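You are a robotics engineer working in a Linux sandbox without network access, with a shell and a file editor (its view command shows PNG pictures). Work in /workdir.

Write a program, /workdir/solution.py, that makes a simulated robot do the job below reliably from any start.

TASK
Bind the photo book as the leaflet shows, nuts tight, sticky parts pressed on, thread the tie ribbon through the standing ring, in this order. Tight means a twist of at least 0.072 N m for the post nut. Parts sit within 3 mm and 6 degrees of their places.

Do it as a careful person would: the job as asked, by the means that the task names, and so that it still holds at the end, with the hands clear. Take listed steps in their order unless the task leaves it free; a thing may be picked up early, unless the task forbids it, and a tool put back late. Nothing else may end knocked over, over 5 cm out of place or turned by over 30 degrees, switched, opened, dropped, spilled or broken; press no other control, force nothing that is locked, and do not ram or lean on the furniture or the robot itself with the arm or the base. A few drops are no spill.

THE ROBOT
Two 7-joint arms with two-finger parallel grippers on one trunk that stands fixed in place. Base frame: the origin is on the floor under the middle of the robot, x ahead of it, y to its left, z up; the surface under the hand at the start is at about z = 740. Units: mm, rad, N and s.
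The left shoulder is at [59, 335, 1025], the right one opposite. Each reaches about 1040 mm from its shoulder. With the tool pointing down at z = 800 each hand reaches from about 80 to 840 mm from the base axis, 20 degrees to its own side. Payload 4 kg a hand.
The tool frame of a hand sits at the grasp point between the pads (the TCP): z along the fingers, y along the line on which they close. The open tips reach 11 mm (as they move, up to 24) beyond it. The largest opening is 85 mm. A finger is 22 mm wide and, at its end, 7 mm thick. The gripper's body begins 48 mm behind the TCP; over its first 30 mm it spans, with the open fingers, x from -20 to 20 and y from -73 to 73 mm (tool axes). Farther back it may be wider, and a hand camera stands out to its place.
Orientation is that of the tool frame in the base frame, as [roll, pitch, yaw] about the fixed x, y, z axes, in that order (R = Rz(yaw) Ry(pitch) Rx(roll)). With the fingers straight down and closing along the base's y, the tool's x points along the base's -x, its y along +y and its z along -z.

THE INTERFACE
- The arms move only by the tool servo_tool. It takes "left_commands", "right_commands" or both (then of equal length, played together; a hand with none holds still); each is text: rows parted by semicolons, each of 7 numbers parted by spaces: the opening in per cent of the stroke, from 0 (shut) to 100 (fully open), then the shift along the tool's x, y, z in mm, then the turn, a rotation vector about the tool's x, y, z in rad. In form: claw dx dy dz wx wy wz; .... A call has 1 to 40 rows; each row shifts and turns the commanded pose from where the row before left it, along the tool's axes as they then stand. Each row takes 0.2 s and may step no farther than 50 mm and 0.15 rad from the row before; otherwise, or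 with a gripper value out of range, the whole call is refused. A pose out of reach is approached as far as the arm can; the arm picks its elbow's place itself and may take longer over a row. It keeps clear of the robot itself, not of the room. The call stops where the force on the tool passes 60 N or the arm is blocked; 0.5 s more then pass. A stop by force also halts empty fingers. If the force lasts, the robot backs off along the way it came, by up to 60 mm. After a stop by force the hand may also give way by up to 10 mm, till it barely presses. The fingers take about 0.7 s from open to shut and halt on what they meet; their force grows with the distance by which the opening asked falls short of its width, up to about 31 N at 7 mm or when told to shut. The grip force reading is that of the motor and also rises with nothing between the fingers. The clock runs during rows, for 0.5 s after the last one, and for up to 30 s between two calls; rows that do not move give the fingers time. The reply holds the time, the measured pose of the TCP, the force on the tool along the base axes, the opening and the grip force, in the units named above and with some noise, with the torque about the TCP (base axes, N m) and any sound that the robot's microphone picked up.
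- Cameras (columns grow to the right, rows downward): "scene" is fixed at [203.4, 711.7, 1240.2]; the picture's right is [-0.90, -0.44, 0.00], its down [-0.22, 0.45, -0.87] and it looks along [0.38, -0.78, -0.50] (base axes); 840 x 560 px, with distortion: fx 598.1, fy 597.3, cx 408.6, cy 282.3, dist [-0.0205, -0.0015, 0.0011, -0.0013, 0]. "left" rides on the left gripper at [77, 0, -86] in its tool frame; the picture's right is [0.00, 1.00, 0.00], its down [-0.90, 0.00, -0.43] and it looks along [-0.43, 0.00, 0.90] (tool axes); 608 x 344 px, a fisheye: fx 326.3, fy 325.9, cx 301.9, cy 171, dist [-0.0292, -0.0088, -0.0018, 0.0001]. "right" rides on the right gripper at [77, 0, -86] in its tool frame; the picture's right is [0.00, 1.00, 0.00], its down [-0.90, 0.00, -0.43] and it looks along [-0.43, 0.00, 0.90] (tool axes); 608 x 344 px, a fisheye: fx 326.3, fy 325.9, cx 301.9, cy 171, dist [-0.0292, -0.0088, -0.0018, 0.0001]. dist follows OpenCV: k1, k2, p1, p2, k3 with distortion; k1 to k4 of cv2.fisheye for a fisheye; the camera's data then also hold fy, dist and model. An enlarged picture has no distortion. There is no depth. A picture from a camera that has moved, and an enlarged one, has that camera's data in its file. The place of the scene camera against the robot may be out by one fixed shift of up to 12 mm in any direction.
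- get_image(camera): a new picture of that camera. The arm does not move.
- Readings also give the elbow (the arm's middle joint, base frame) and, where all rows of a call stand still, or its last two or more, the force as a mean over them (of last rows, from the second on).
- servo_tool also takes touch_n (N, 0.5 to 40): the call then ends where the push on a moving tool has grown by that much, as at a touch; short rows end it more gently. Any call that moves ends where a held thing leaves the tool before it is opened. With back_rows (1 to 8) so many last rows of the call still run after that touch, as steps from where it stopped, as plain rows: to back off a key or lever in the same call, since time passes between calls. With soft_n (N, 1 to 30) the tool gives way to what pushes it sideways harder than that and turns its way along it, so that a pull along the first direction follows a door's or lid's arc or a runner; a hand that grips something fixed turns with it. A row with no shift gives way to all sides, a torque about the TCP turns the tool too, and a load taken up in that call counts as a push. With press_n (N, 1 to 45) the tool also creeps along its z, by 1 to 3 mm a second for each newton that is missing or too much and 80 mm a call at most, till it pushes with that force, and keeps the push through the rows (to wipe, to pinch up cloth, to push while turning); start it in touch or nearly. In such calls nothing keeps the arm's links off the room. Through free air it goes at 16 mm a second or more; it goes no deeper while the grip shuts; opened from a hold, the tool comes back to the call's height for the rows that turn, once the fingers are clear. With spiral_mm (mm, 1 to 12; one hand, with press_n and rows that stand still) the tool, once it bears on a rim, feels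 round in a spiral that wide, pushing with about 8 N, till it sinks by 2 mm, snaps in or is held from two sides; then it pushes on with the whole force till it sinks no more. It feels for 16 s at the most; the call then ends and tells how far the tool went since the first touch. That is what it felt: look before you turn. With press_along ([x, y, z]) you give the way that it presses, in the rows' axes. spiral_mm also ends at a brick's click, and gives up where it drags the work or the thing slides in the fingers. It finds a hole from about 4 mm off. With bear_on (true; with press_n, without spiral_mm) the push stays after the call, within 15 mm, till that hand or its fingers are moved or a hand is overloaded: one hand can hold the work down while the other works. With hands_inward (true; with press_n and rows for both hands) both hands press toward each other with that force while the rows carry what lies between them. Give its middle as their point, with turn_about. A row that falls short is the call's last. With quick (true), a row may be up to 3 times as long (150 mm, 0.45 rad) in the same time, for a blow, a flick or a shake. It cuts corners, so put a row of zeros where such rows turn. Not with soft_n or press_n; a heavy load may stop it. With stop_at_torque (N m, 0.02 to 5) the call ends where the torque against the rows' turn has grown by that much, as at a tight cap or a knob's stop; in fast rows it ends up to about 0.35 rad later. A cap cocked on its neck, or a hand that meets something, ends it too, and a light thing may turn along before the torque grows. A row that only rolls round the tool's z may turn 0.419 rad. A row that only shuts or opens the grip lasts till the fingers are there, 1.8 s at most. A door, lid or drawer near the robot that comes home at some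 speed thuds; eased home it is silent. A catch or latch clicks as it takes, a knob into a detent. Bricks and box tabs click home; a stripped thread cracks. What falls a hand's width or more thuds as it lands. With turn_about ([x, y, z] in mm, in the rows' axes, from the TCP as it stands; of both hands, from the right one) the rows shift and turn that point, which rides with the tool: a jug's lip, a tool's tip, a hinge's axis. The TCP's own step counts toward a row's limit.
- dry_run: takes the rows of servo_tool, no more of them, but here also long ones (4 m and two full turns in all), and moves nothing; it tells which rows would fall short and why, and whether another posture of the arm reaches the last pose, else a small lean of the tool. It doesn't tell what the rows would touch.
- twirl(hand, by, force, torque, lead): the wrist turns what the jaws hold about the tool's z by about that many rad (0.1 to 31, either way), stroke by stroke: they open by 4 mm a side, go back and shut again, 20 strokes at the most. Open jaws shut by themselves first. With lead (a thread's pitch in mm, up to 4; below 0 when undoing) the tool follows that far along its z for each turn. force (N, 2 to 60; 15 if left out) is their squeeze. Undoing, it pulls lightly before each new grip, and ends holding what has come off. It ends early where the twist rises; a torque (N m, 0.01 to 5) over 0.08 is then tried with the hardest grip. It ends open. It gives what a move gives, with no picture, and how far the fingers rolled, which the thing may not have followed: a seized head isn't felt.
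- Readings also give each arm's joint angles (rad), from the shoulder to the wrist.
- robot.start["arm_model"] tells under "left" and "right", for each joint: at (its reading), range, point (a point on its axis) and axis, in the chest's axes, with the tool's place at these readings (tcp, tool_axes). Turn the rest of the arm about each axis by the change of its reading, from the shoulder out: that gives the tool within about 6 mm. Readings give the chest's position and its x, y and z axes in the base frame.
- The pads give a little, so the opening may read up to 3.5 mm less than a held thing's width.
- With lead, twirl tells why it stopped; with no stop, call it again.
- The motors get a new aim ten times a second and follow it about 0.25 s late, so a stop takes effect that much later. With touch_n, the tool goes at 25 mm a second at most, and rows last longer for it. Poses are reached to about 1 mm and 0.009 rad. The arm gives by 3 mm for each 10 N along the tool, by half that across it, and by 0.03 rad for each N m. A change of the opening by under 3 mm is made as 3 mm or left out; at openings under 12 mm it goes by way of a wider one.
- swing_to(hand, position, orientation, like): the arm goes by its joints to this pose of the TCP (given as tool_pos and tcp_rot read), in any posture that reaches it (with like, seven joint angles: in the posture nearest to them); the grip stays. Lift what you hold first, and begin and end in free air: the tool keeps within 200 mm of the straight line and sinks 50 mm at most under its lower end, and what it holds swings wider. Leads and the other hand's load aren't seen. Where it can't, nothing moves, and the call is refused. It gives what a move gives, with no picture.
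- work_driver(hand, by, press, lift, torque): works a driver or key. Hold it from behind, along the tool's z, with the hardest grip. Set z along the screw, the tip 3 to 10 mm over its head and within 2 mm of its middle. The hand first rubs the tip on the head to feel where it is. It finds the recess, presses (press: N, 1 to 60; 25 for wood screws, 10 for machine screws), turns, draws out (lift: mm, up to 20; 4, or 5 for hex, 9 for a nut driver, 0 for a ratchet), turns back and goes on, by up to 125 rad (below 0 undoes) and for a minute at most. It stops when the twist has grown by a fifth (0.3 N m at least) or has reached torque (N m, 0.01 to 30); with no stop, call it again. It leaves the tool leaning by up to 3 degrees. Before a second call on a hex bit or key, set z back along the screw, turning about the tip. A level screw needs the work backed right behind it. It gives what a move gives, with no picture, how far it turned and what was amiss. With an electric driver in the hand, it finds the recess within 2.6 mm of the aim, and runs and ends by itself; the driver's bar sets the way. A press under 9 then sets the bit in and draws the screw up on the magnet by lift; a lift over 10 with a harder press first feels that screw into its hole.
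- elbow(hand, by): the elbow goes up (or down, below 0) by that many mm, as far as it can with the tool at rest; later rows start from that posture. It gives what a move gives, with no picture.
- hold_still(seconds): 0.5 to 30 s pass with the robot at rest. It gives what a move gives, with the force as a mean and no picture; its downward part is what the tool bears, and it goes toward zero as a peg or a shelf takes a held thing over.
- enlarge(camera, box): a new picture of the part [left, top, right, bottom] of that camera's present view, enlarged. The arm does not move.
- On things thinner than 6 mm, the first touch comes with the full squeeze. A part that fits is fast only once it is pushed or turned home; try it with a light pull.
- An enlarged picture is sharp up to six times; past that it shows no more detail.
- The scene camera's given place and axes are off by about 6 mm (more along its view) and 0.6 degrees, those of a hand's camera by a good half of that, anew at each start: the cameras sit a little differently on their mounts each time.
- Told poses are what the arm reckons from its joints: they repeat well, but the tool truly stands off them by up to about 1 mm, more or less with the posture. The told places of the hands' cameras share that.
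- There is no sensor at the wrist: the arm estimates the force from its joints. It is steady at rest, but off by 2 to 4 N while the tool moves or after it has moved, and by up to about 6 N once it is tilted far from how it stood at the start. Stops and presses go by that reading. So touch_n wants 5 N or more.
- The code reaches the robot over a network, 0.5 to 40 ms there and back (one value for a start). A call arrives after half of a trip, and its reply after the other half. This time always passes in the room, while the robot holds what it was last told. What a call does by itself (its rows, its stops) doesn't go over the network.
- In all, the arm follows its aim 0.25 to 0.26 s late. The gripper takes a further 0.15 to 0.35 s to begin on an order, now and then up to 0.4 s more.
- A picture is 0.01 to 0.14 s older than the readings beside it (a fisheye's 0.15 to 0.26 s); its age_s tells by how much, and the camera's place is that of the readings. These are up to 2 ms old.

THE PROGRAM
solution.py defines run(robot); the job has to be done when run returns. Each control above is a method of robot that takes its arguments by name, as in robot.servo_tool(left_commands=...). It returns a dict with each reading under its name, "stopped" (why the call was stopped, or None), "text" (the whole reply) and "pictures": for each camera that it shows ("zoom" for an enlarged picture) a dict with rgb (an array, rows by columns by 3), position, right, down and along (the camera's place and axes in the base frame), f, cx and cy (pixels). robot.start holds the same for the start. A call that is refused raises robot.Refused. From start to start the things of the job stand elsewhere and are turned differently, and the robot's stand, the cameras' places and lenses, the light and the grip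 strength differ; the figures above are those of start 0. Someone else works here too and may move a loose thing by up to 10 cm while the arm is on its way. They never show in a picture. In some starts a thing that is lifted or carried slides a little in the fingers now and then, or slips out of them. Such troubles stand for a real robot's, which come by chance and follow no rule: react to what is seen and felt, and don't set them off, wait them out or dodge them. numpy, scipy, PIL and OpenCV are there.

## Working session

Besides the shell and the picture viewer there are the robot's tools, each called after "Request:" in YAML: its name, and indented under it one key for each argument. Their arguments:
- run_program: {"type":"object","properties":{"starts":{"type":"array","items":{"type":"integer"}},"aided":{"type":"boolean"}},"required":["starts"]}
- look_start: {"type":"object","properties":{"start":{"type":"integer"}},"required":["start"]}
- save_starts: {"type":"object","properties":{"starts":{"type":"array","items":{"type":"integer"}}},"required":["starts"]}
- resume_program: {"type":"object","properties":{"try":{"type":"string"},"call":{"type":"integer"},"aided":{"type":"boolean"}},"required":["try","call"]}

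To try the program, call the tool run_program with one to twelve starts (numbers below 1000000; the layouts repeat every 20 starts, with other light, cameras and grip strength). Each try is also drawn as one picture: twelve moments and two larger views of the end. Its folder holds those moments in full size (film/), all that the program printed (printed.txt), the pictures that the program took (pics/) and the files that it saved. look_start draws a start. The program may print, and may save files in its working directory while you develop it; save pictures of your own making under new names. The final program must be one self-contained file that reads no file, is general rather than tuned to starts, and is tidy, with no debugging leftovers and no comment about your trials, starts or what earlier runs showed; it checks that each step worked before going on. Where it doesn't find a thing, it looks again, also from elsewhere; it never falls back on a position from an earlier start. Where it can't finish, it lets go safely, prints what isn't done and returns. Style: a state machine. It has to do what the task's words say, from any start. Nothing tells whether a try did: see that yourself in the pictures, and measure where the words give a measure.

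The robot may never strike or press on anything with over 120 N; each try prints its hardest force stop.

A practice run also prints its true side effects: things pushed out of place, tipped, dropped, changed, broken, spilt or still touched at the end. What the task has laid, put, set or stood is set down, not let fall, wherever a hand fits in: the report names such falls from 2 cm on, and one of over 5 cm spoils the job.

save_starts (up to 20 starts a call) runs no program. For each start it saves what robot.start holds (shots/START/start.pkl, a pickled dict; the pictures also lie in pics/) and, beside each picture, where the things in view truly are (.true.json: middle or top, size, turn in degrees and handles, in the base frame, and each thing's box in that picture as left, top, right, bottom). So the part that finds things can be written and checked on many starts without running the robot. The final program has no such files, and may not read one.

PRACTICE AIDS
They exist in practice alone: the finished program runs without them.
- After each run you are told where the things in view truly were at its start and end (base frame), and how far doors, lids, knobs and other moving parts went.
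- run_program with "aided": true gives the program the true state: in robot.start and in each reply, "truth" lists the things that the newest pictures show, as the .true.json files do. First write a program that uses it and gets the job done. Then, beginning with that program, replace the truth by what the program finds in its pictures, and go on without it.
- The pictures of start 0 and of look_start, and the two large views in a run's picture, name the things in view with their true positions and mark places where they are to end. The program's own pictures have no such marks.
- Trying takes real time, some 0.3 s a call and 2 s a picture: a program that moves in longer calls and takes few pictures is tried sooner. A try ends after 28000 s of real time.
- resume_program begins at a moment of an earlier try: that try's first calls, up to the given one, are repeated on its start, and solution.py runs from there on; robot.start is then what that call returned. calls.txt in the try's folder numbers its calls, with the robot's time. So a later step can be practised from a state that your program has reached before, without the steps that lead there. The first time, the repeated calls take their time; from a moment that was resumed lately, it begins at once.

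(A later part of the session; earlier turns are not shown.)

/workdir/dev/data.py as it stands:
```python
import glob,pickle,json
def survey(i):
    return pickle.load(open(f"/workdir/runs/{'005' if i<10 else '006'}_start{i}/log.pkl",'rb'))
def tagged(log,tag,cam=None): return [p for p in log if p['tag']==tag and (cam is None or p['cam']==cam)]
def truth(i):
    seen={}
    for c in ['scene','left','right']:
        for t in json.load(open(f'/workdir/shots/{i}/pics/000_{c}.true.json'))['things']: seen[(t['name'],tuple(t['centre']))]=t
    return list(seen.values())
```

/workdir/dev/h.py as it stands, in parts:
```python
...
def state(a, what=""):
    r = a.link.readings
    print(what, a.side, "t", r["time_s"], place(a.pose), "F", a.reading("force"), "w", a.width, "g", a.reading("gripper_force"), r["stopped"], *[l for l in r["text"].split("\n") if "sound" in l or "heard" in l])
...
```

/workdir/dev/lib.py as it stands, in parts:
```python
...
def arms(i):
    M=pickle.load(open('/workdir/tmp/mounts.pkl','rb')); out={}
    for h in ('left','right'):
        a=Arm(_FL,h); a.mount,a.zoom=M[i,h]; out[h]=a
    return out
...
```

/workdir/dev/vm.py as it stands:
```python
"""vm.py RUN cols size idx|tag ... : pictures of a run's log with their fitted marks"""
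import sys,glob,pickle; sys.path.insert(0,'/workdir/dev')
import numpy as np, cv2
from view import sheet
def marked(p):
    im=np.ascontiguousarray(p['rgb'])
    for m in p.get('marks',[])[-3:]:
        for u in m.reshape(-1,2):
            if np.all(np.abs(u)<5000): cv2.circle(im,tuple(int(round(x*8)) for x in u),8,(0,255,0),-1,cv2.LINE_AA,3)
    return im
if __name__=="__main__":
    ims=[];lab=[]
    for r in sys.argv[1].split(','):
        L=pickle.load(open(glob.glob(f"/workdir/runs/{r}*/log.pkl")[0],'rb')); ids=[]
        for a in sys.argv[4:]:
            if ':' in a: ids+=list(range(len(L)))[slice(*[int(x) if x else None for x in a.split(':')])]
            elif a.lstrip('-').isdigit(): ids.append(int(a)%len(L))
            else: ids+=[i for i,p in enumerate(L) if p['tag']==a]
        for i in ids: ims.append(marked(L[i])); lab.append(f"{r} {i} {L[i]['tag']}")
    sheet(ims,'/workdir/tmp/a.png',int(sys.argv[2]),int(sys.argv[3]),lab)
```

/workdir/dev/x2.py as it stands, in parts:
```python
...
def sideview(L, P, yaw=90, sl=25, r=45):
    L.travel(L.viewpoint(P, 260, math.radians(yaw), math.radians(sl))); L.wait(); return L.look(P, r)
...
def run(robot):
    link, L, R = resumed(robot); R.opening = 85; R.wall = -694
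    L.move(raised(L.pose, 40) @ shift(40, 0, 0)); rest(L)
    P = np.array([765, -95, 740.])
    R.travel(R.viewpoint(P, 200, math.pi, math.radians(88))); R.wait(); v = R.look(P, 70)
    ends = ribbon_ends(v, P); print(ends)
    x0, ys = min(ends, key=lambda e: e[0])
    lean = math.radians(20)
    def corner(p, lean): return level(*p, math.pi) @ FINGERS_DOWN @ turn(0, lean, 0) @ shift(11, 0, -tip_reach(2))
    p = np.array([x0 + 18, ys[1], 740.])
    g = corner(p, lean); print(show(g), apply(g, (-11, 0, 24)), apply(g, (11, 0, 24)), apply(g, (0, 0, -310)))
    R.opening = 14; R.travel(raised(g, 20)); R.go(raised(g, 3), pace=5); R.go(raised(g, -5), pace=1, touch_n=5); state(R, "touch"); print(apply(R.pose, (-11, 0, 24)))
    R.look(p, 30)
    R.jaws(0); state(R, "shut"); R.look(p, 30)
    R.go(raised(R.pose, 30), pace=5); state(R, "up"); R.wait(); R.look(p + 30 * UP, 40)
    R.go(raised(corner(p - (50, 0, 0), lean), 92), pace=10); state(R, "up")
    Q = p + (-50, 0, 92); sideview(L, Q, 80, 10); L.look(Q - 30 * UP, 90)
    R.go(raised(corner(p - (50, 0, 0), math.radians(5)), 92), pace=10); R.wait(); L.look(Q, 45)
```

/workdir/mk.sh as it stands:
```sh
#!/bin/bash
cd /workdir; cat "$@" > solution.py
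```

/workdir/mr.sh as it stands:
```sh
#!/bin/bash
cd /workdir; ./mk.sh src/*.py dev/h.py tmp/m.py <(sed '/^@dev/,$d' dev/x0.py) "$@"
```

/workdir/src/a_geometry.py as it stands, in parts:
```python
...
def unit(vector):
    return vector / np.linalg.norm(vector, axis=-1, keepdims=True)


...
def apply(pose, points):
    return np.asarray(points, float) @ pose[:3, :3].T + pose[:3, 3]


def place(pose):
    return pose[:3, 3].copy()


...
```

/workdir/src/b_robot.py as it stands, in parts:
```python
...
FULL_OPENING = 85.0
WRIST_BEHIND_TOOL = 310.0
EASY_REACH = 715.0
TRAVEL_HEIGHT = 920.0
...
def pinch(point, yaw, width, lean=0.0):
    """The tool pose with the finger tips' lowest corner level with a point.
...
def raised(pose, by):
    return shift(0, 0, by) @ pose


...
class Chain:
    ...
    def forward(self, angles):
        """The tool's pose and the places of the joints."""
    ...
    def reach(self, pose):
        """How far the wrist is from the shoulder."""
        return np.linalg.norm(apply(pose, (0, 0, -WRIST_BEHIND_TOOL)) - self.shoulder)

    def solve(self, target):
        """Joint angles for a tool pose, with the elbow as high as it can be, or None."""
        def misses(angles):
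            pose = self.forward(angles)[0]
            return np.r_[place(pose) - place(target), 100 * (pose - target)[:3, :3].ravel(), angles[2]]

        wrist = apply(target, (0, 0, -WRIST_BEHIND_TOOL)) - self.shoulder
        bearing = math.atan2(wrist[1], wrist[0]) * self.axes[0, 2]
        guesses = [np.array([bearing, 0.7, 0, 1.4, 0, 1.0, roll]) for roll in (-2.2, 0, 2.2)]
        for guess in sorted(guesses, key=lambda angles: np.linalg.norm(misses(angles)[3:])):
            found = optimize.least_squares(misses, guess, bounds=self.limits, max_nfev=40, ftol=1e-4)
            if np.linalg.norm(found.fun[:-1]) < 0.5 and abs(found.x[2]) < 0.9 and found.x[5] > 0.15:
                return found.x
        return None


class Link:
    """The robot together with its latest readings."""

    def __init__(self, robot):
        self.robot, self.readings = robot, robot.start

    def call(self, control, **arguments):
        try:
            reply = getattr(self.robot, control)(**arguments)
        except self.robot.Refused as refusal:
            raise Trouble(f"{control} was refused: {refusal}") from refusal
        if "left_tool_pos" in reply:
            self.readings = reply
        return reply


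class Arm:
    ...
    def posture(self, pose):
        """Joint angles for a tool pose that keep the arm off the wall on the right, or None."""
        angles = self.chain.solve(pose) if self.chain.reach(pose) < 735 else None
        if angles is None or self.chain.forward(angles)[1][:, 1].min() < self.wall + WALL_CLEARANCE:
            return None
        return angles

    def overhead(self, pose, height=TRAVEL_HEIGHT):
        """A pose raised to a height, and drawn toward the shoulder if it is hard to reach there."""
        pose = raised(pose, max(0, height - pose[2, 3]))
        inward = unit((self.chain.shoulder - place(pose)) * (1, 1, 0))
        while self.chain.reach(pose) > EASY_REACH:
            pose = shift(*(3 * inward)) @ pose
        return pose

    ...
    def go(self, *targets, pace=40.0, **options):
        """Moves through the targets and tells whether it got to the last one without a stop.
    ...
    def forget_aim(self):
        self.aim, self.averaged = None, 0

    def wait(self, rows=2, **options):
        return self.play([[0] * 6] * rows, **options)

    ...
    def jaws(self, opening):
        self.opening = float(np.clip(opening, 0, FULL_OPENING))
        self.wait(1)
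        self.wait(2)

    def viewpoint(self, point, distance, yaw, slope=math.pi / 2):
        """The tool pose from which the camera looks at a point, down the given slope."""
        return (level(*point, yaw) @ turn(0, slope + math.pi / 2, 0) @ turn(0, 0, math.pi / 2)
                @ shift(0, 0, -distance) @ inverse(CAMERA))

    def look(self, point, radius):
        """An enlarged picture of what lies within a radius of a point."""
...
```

Request:
resume_program:
  try: "025_start5"
  call: 603

```text
start 5: the program ran to its end; ended at 1088 s after 19 calls; force stops 0; side effects: book ribbon is still touched; picture: runs/026_start5/film.png
truly, at the start (base frame, mm): green cover tag middle [552.0, -437.0, 755.0], turned -90.0 degrees; back cover middle [552.0, -282.0, 773.0], turned -90.0 degrees; blue photo page middle [540.0, 82.0, 756.0], turned -92.0 degrees; spacer strip middle [635.0, -254.0, 755.0], turned -90.0 degrees; yellow photo page middle [622.0, 213.0, 756.0], turned -89.0 degrees; spacer strip middle [635.0, -302.0, 755.0], turned -90.0 degrees; purple photo page middle [457.0, 82.0, 756.0], turned -88.0 degrees; spacer strip middle [635.0, -350.0, 755.0], turned -90.0 degrees; orange photo page middle [623.0, 83.0, 756.0], turned -91.0 degrees; spacer strip middle [635.0, -398.0, 755.0], turned -90.0 degrees; teal photo page middle [456.0, 212.0, 756.0], turned -89.0 degrees; spacer strip middle [635.0, -446.0, 755.0], turned -90.0 degrees; front cover middle [539.0, 212.0, 755.0], turned -90.0 degrees; white cover tag middle [469.0, -265.0, 755.0], turned -90.0 degrees; heart sticker middle [470.0, -342.0, 756.0], turned -90.0 degrees; standing ring middle [471.0, -311.0, 760.0], turned 2.0 degrees
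truly, at the end (base frame, mm): green cover tag middle [635.0, -140.0, 789.0], turned -90.0 degrees; back cover middle [635.0, -95.0, 809.0], turned -90.0 degrees; blue photo page middle [538.0, 82.0, 756.0], turned -89.0 degrees; yellow photo page middle [635.0, -94.0, 798.0], turned -90.0 degrees; spacer strip middle [635.0, -50.0, 799.0], turned -89.0 degrees; purple photo page middle [635.0, -94.0, 803.0], turned -89.0 degrees; spacer strip middle [636.0, -50.0, 804.0], turned -88.0 degrees; orange photo page middle [635.0, -95.0, 808.0], turned -89.0 degrees; spacer strip middle [635.0, -51.0, 809.0], turned -88.0 degrees; teal photo page middle [636.0, -95.0, 813.0], turned -89.0 degrees; spacer strip middle [635.0, -51.0, 814.0], turned -88.0 degrees; front cover middle [636.0, -94.0, 817.0], turned -88.0 degrees; white cover tag middle [639.0, -139.0, 820.0], turned -89.0 degrees; heart sticker middle [637.0, -79.0, 821.0], turned -88.0 degrees; post nut middle [616.0, -51.0, 824.0], turned 103.0 degrees; post nut middle [468.0, -492.0, 747.0], turned 8.0 degrees
```

```bash
cd /workdir; cat runs/026_start5/out.txt;  python dev/vm.py 026 4 480 0:
```

```text
[(np.float64(730.6000000000005), [np.float64(-110.79999999999923), np.float64(-110.63703703703628), np.float64(-110.52452830188602)]), (np.float64(740.2000000000006), [np.float64(-78.68888888888766), np.float64(-78.59999999999877), np.float64(-78.39999999999877)])]
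[ 750.69 -110.64  766.41] rpy [180. -20.  -0.] [ 748.57 -110.64  740.1 ] [ 769.24 -110.64  747.62] [ 644.67 -110.64 1057.72]
   STOP servo_tool stopped in row 9 (right hand): the force on the tool changed by as much as was asked; the commanded pose now lies on the row's line, as far along as t [751.2, -110.5, 766.5] [0.7, -0.1, 1.6] [0.363, 1.049, 0.009, 1.121, 0.192, 0.649, -0.494]
touch right t 1080.2 [ 751.2 -110.5  766.5] F [0.7, -0.1, 1.6] w 13.9 g 0.1 stopped in row 9 (right hand): the force on the tool changed by as much as was asked; the commanded pose now lies on the row's line, as far along as the tool got
[ 749.18 -110.53  740.18]
shut right t 1082.3 [ 751.2 -110.5  766.6] F [0.9, 0.5, 1.4] w 0.0 g 33.7 None
up right t 1084.3 [ 751.2 -110.7  796.2] F [-0.5, 1.5, 1.3] w 0.0 g 33.7 None
up right t 1087.8 [ 700.3 -110.1  858.4] F [-0.1, 0.4, 0.4] w 0.0 g 34.1 None
Traceback (most recent call last):
  File "solution.py", line 659, in run
    try: f(robot)
         ~^^^^^^^
  File "solution.py", line 764, in run
    Q = p + (-50, 0, 92); sideview(L, Q, 80, 10); L.look(Q - 30 * UP, 90)
                          ~~~~~~~~^^^^^^^^^^^^^^
  File "solution.py", line 746, in sideview
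    L.travel(L.viewpoint(P, 260, math.radians(yaw), math.radians(sl))); L.wait(); return L.look(P, r)
    ~~~~~~~~^^^^^^^^^^^^^^^^^^^^^^^^^^^^^^^^^^^^^^^^^^^^^^^^^^^^^^^^^^
  File "solution.py", line 316, in travel
    raise Trouble(f"the {self.side} arm cannot take up a pose")
<run_path>.Trouble: the left arm cannot take up a pose
```

View /workdir/tmp/a.png

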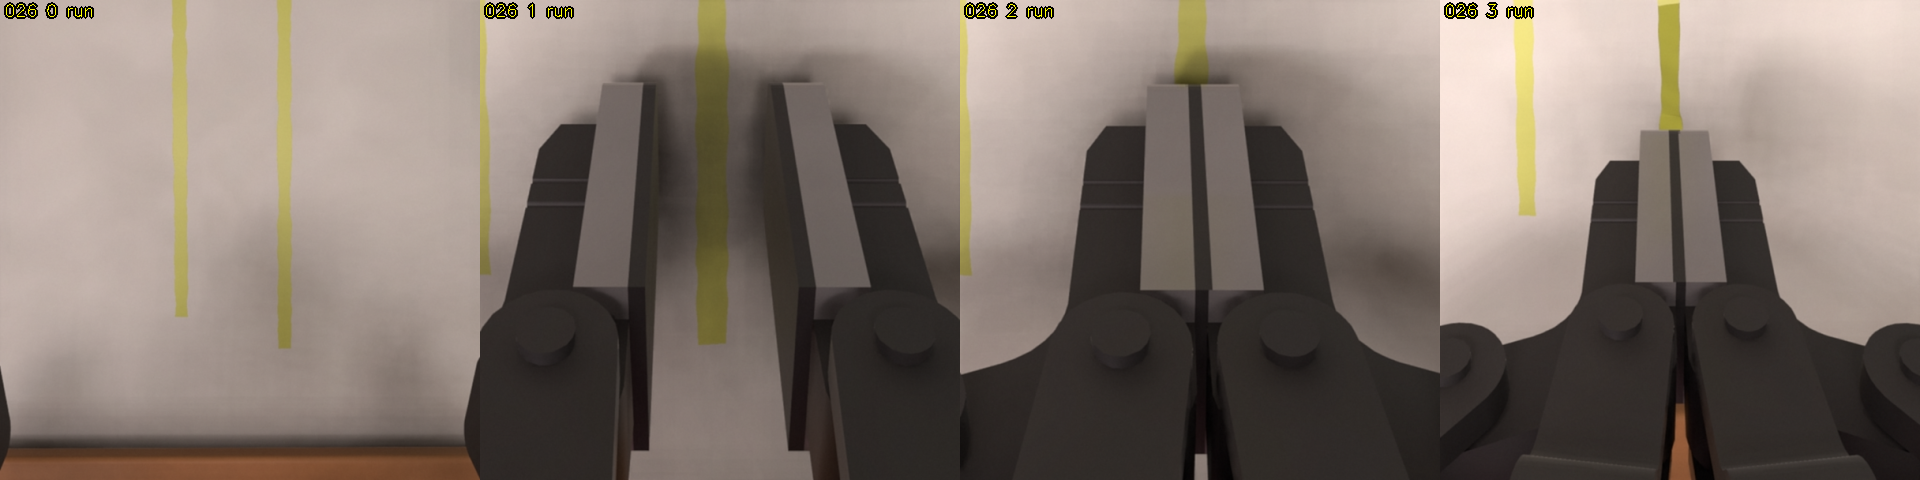

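```bash
cd /workdir; python - <<'E'
s=open('src/b_robot.py').read()
a=s.index("        def misses(angles):"); b=s.index("class Link:")
s=s[:a]+'''        def misses(angles):
            pose, excess = self.forward(angles)[0], angles - np.clip(angles, *self.limits)
            return np.r_[angles[2], place(pose) - place(target), 100 * (pose - target)[:3, :3].ravel(), 100 * excess]

        wrist = apply(target, (0, 0, -WRIST_BEHIND_TOOL)) - self.shoulder
        bearing = math.atan2(wrist[1], wrist[0]) * self.axes[0, 2]
        bend = math.acos(np.clip((wrist @ wrist - UPPER_ARM ** 2 - FOREARM ** 2) / (2 * UPPER_ARM * FOREARM), -1, 0.98))
        lift = math.acos(unit(wrist)[2]) - math.atan2(FOREARM * math.sin(bend), UPPER_ARM + FOREARM * math.cos(bend))
        guesses = [np.array([bearing, lift, 0, bend, twist, 1.0, roll])
                   for twist in (-2.2, -1.1, 0, 1.1, 2.2) for roll in (-2.4, -0.8, 0.8, 2.4)]
        for guess in sorted(guesses, key=lambda angles: np.linalg.norm(misses(angles)))[:3]:
            found = optimize.least_squares(misses, guess, method="lm", max_nfev=200, ftol=1e-4, x_scale=1.0)
            if np.linalg.norm(found.fun[1:]) < 0.5 and abs(found.x[2]) < 0.9:
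                return found.x
        return None


'''+s[b:]
s=s.replace("WRIST_BEHIND_TOOL = 310.0\n","UPPER_ARM, FOREARM, WRIST_BEHIND_TOOL = 420.8, 314.3, 310.0\n")
s=s.replace("self.chain.reach(pose) < 735 else","self.chain.reach(pose) < UPPER_ARM + FOREARM else")
open('src/b_robot.py','w').write(s)
E
cat > tmp/t.py <<'E'
exec(open('/workdir/dev/lib.py').read())
A=arms(5); R=A['right']; L=A['left']
t=time.time()
for a in (R,):
  for yaw in range(0,360,45):
    print(yaw,a.posture(pinch((500,a.sign*300,760),math.radians(yaw),50)))
print(time.time()-t)
for yaw in (0,30,60,80,100):
  for sl in (0,10,30):
    g=L.viewpoint((699,-110,832),260,math.radians(yaw),math.radians(sl)); print(yaw,sl,round(L.chain.reach(g)),L.posture(g),L.posture(L.overhead(g)))
print(time.time()-t)
E
python tmp/t.py
```

```text
0 [-0.03  0.69 -0.14  1.86  0.16  0.6   2.93]
45 [ 0.06  0.68  0.    1.87  0.    0.59 -2.42]
90 [ 0.06  0.68 -0.    1.87  0.    0.59 -1.64]
135 [ 0.06  0.68 -0.    1.87  0.    0.59 -0.85]
180 [ 0.06  0.68 -0.    1.87  0.    0.59 -0.06]
225 [0.06 0.68 0.   1.87 0.   0.59 0.72]
270 [0.06 0.68 0.   1.87 0.   0.59 1.51]
315 [0.06 0.68 0.   1.87 0.   0.59 2.29]
0.17885804176330566
0 0 493 [ 1.12  0.94 -0.    1.71  1.74  0.97  0.55] [1.12 0.82 0.   1.71 1.66 0.96 0.68]
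0 10 510 [ 1.06  0.81 -0.    1.64  1.49  0.79  0.88] [ 1.06  0.76 -0.    1.63  1.42  0.8   0.98]
0 30 590 [0.9  0.74 0.   1.31 0.66 0.8  1.85] [0.9  0.74 0.   1.31 0.66 0.8  1.85]
30 0 713 [ 1.18  1.37 -0.    0.55  1.11  1.53  1.19] [ 1.18  1.29 -0.    0.55  1.11  1.57  1.26]
30 10 709 [ 1.13  1.26 -0.    0.58  0.95  1.48  1.3 ] [ 1.13  1.23 -0.    0.56  0.95  1.51  1.35]
30 30 726 [ 0.98  1.17 -0.    0.39  0.6   1.54  1.63] [0.98 1.11 0.   0.53 0.6  1.48 1.58]
60 0 921 None [1.26 1.31 0.39 0.55 0.59 1.92 1.09]
60 10 903 None [ 1.13  1.24 -0.    0.53  0.79  1.92  1.03]
60 30 869 None [ 0.99  1.11 -0.    0.53  0.54  1.77  1.14]
80 0 1036 None None
80 10 1011 None None
80 30 952 None [ 0.94  1.1  -0.    0.55  0.45  1.9   0.86]
100 0 1124 None None
100 10 1094 None None
100 30 1017 None None
1.0679006576538086
```

```bash
cd /workdir; sed -i 's/sideview(L, Q, 80, 10)/sideview(L, Q, -85, 12)/' dev/x2.py; ./mr.sh dev/x2.py
```

```text
(no output)
```

Request:
resume_program:
  try: "025_start5"
  call: 603

```text
start 5: the program ran to its end; ended at 1101 s after 27 calls; force stops 0; side effects: none; picture: runs/027_start5/film.png
truly, at the start (base frame, mm): green cover tag middle [552.0, -437.0, 755.0], turned -90.0 degrees; back cover middle [552.0, -282.0, 773.0], turned -90.0 degrees; blue photo page middle [540.0, 82.0, 756.0], turned -92.0 degrees; spacer strip middle [635.0, -254.0, 755.0], turned -90.0 degrees; yellow photo page middle [622.0, 213.0, 756.0], turned -89.0 degrees; spacer strip middle [635.0, -302.0, 755.0], turned -90.0 degrees; purple photo page middle [457.0, 82.0, 756.0], turned -88.0 degrees; spacer strip middle [635.0, -350.0, 755.0], turned -90.0 degrees; orange photo page middle [623.0, 83.0, 756.0], turned -91.0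 degrees; spacer strip middle [635.0, -398.0, 755.0], turned -90.0 degrees; teal photo page middle [456.0, 212.0, 756.0], turned -89.0 degrees; spacer strip middle [635.0, -446.0, 755.0], turned -90.0 degrees; front cover middle [539.0, 212.0, 755.0], turned -90.0 degrees; white cover tag middle [469.0, -265.0, 755.0], turned -90.0 degrees; heart sticker middle [470.0, -342.0, 756.0], turned -90.0 degrees; standing ring middle [471.0, -311.0, 760.0], turned 2.0 degrees
truly, at the end (base frame, mm): green cover tag middle [635.0, -140.0, 789.0], turned -90.0 degrees; back cover middle [635.0, -95.0, 809.0], turned -90.0 degrees; blue photo page middle [538.0, 82.0, 756.0], turned -89.0 degrees; spacer strip middle [635.0, -51.0, 794.0], turned -90.0 degrees; yellow photo page middle [635.0, -94.0, 798.0], turned -90.0 degrees; spacer strip middle [635.0, -50.0, 799.0], turned -89.0 degrees; purple photo page middle [635.0, -94.0, 803.0], turned -89.0 degrees; spacer strip middle [636.0, -50.0, 804.0], turned -88.0 degrees; orange photo page middle [635.0, -95.0, 808.0], turned -89.0 degrees; spacer strip middle [635.0, -51.0, 809.0], turned -88.0 degrees; teal photo page middle [636.0, -95.0, 813.0], turned -89.0 degrees; spacer strip middle [635.0, -51.0, 814.0], turned -88.0 degrees; front cover middle [636.0, -94.0, 817.0], turned -88.0 degrees; white cover tag middle [639.0, -139.0, 820.0], turned -89.0 degrees; heart sticker middle [637.0, -79.0, 821.0], turned -88.0 degrees; standing ring middle [636.0, -129.0, 831.0], turned -90.0 degrees
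```

```bash
cd /workdir; tail -n +6 runs/027_start5/out.txt;  python dev/vm.py 027 3 600 4:
```

```text
up right t 1084.7 [ 750.6 -110.6  791.6] F [1.4, 1.4, 0.9] w 0.0 g 35.1 None
up right t 1088.2 [ 701.  -110.7  859.1] F [0.1, 1.5, 0.9] w 0.0 g 35.0 None
```

View /workdir/tmp/a.png

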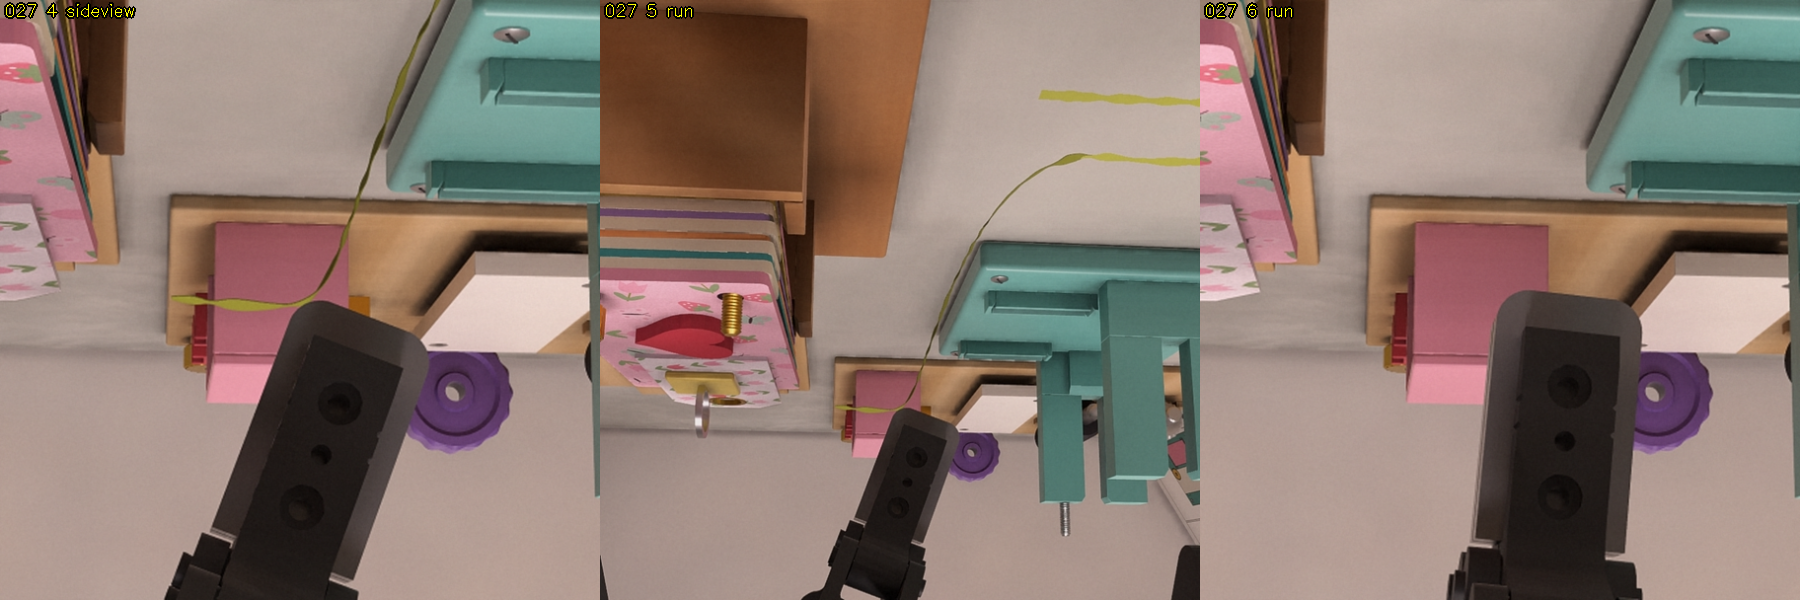

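```bash
cd /workdir; python - <<'E'
s=open('dev/x2.py').read()
a=s.index("    R.look(p, 30)\n    R.jaws(0)")
s=s[:a]+'''    R.wait(4, press_n=8); R.opening = 0; R.wait(8, press_n=8); R.forget_aim(); state(R, "shut"); print(apply(R.pose, (-11, 0, 24)))
    R.go(raised(g, 30), pace=5); state(R, "up"); R.wait()
    R.go(raised(corner(p - (50, 0, 0), lean), 92), pace=10); state(R, "up")
    Q = p + (-50, 0, 92); sideview(L, Q, -85, 12, 30)
    for k in range(2): link.call("hold_still", seconds=10); L.look(Q, 30)
    for a in (15, 10, 5, 0, 20):
        R.go(raised(corner(p - (50, 0, 0), math.radians(a)), 92), pace=10); R.wait(); L.look(Q, 30)
'''
open('dev/x2.py','w').write(s)
E
./mr.sh dev/x2.py
```

```text
(no output)
```

Request:
resume_program:
  try: "025_start5"
  call: 603

```text
start 5: the program ran to its end; ended at 1131 s after 39 calls; force stops 0; side effects: book ribbon is still touched; picture: runs/028_start5/film.png
truly, at the start (base frame, mm): green cover tag middle [552.0, -437.0, 755.0], turned -90.0 degrees; back cover middle [552.0, -282.0, 773.0], turned -90.0 degrees; blue photo page middle [540.0, 82.0, 756.0], turned -92.0 degrees; spacer strip middle [635.0, -254.0, 755.0], turned -90.0 degrees; yellow photo page middle [622.0, 213.0, 756.0], turned -89.0 degrees; spacer strip middle [635.0, -302.0, 755.0], turned -90.0 degrees; purple photo page middle [457.0, 82.0, 756.0], turned -88.0 degrees; spacer strip middle [635.0, -350.0, 755.0], turned -90.0 degrees; orange photo page middle [623.0, 83.0, 756.0], turned -91.0 degrees; spacer strip middle [635.0, -398.0, 755.0], turned -90.0 degrees; teal photo page middle [456.0, 212.0, 756.0], turned -89.0 degrees; spacer strip middle [635.0, -446.0, 755.0], turned -90.0 degrees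; front cover middle [539.0, 212.0, 755.0], turned -90.0 degrees; white cover tag middle [469.0, -265.0, 755.0], turned -90.0 degrees; heart sticker middle [470.0, -342.0, 756.0], turned -90.0 degrees; standing ring middle [471.0, -311.0, 760.0], turned 2.0 degrees
truly, at the end (base frame, mm): back cover middle [635.0, -95.0, 809.0], turned -90.0 degrees; blue photo page middle [538.0, 82.0, 756.0], turned -89.0 degrees; yellow photo page middle [635.0, -94.0, 798.0], turned -90.0 degrees; spacer strip middle [635.0, -50.0, 799.0], turned -89.0 degrees; purple photo page middle [635.0, -94.0, 803.0], turned -89.0 degrees; spacer strip middle [636.0, -50.0, 804.0], turned -88.0 degrees; orange photo page middle [635.0, -95.0, 808.0], turned -89.0 degrees; spacer strip middle [635.0, -51.0, 809.0], turned -88.0 degrees; teal photo page middle [636.0, -95.0, 813.0], turned -89.0 degrees; spacer strip middle [635.0, -51.0, 814.0], turned -88.0 degrees; front cover middle [636.0, -94.0, 817.0], turned -88.0 degrees; white cover tag middle [639.0, -139.0, 820.0], turned -89.0 degrees; heart sticker middle [637.0, -79.0, 821.0], turned -88.0 degrees; post nut middle [616.0, -51.0, 824.0], turned 103.0 degrees; post nut middle [468.0, -492.0, 747.0], turned 8.0 degrees; tie ribbon middle [761.0, -100.0, 762.0]
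```

```bash
cd /workdir; tail -n +5 runs/028_start5/out.txt;  python dev/vm.py 028 4 400 1:
```

```text
[ 748.47 -111.14  740.19]
shut right t 1083.7 [ 754.6 -110.4  765.9] F [-2.4, -0.4, 8.5] w 0.0 g 34.2 None
[ 752.6  -110.41  739.57]
up right t 1085.8 [ 750.2 -111.1  790.3] F [0.4, 0.4, 0.0] w 0.0 g 34.7 None
up right t 1089.3 [ 699.7 -111.   857.9] F [0.9, 1.5, 0.8] w 0.0 g 34.9 None
```

View /workdir/tmp/a.png

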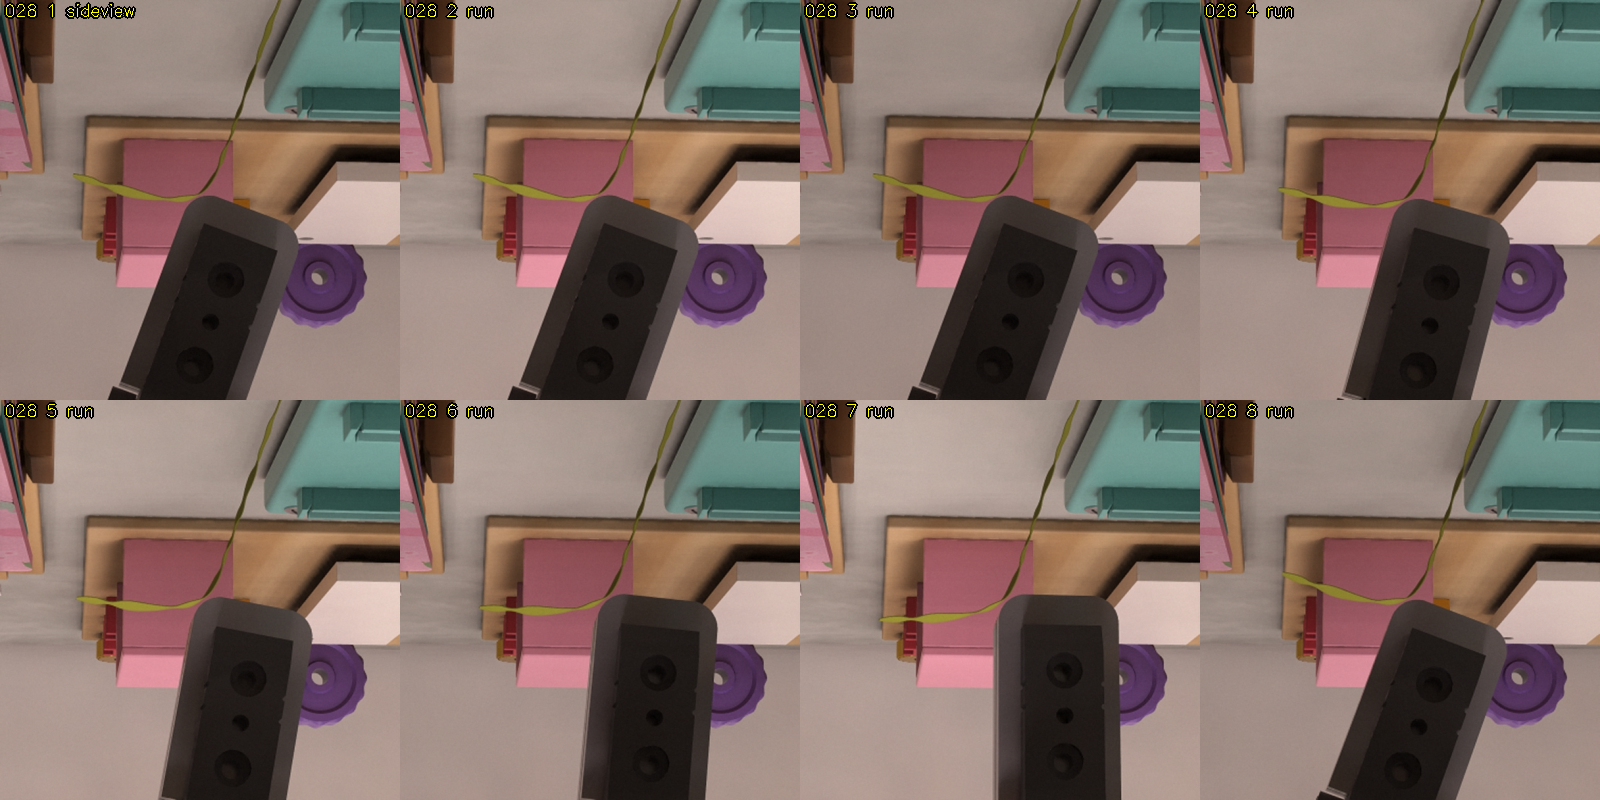

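```bash
cd /workdir; ls; wc -l src/*.py dev/*.py; cat mk.sh mr.sh
```

```text
dev
mk.sh
mr.sh
pics
runs
shots
solution.py
src
start0
tmp
   79 src/a_geometry.py
  269 src/b_robot.py
  232 src/c_measure.py
   57 src/d_parts.py
   66 dev/cal0.py
   20 dev/cam.py
    9 dev/data.py
   14 dev/e1.py
   41 dev/e2.py
   21 dev/e3.py
   23 dev/e4.py
   28 dev/e5.py
   40 dev/h.py
   32 dev/lib.py
   10 dev/mounts.py
   24 dev/view.py
    9 dev/vl.py
   20 dev/vm.py
   54 dev/x0.py
   47 dev/x1.py
   31 dev/x2.py
   71 dev/xlib.py
 1197 total
#!/bin/bash
cd /workdir; cat "$@" > solution.py
#!/bin/bash
cd /workdir; ./mk.sh src/*.py dev/h.py tmp/m.py <(sed '/^@dev/,$d' dev/x0.py) "$@"
```

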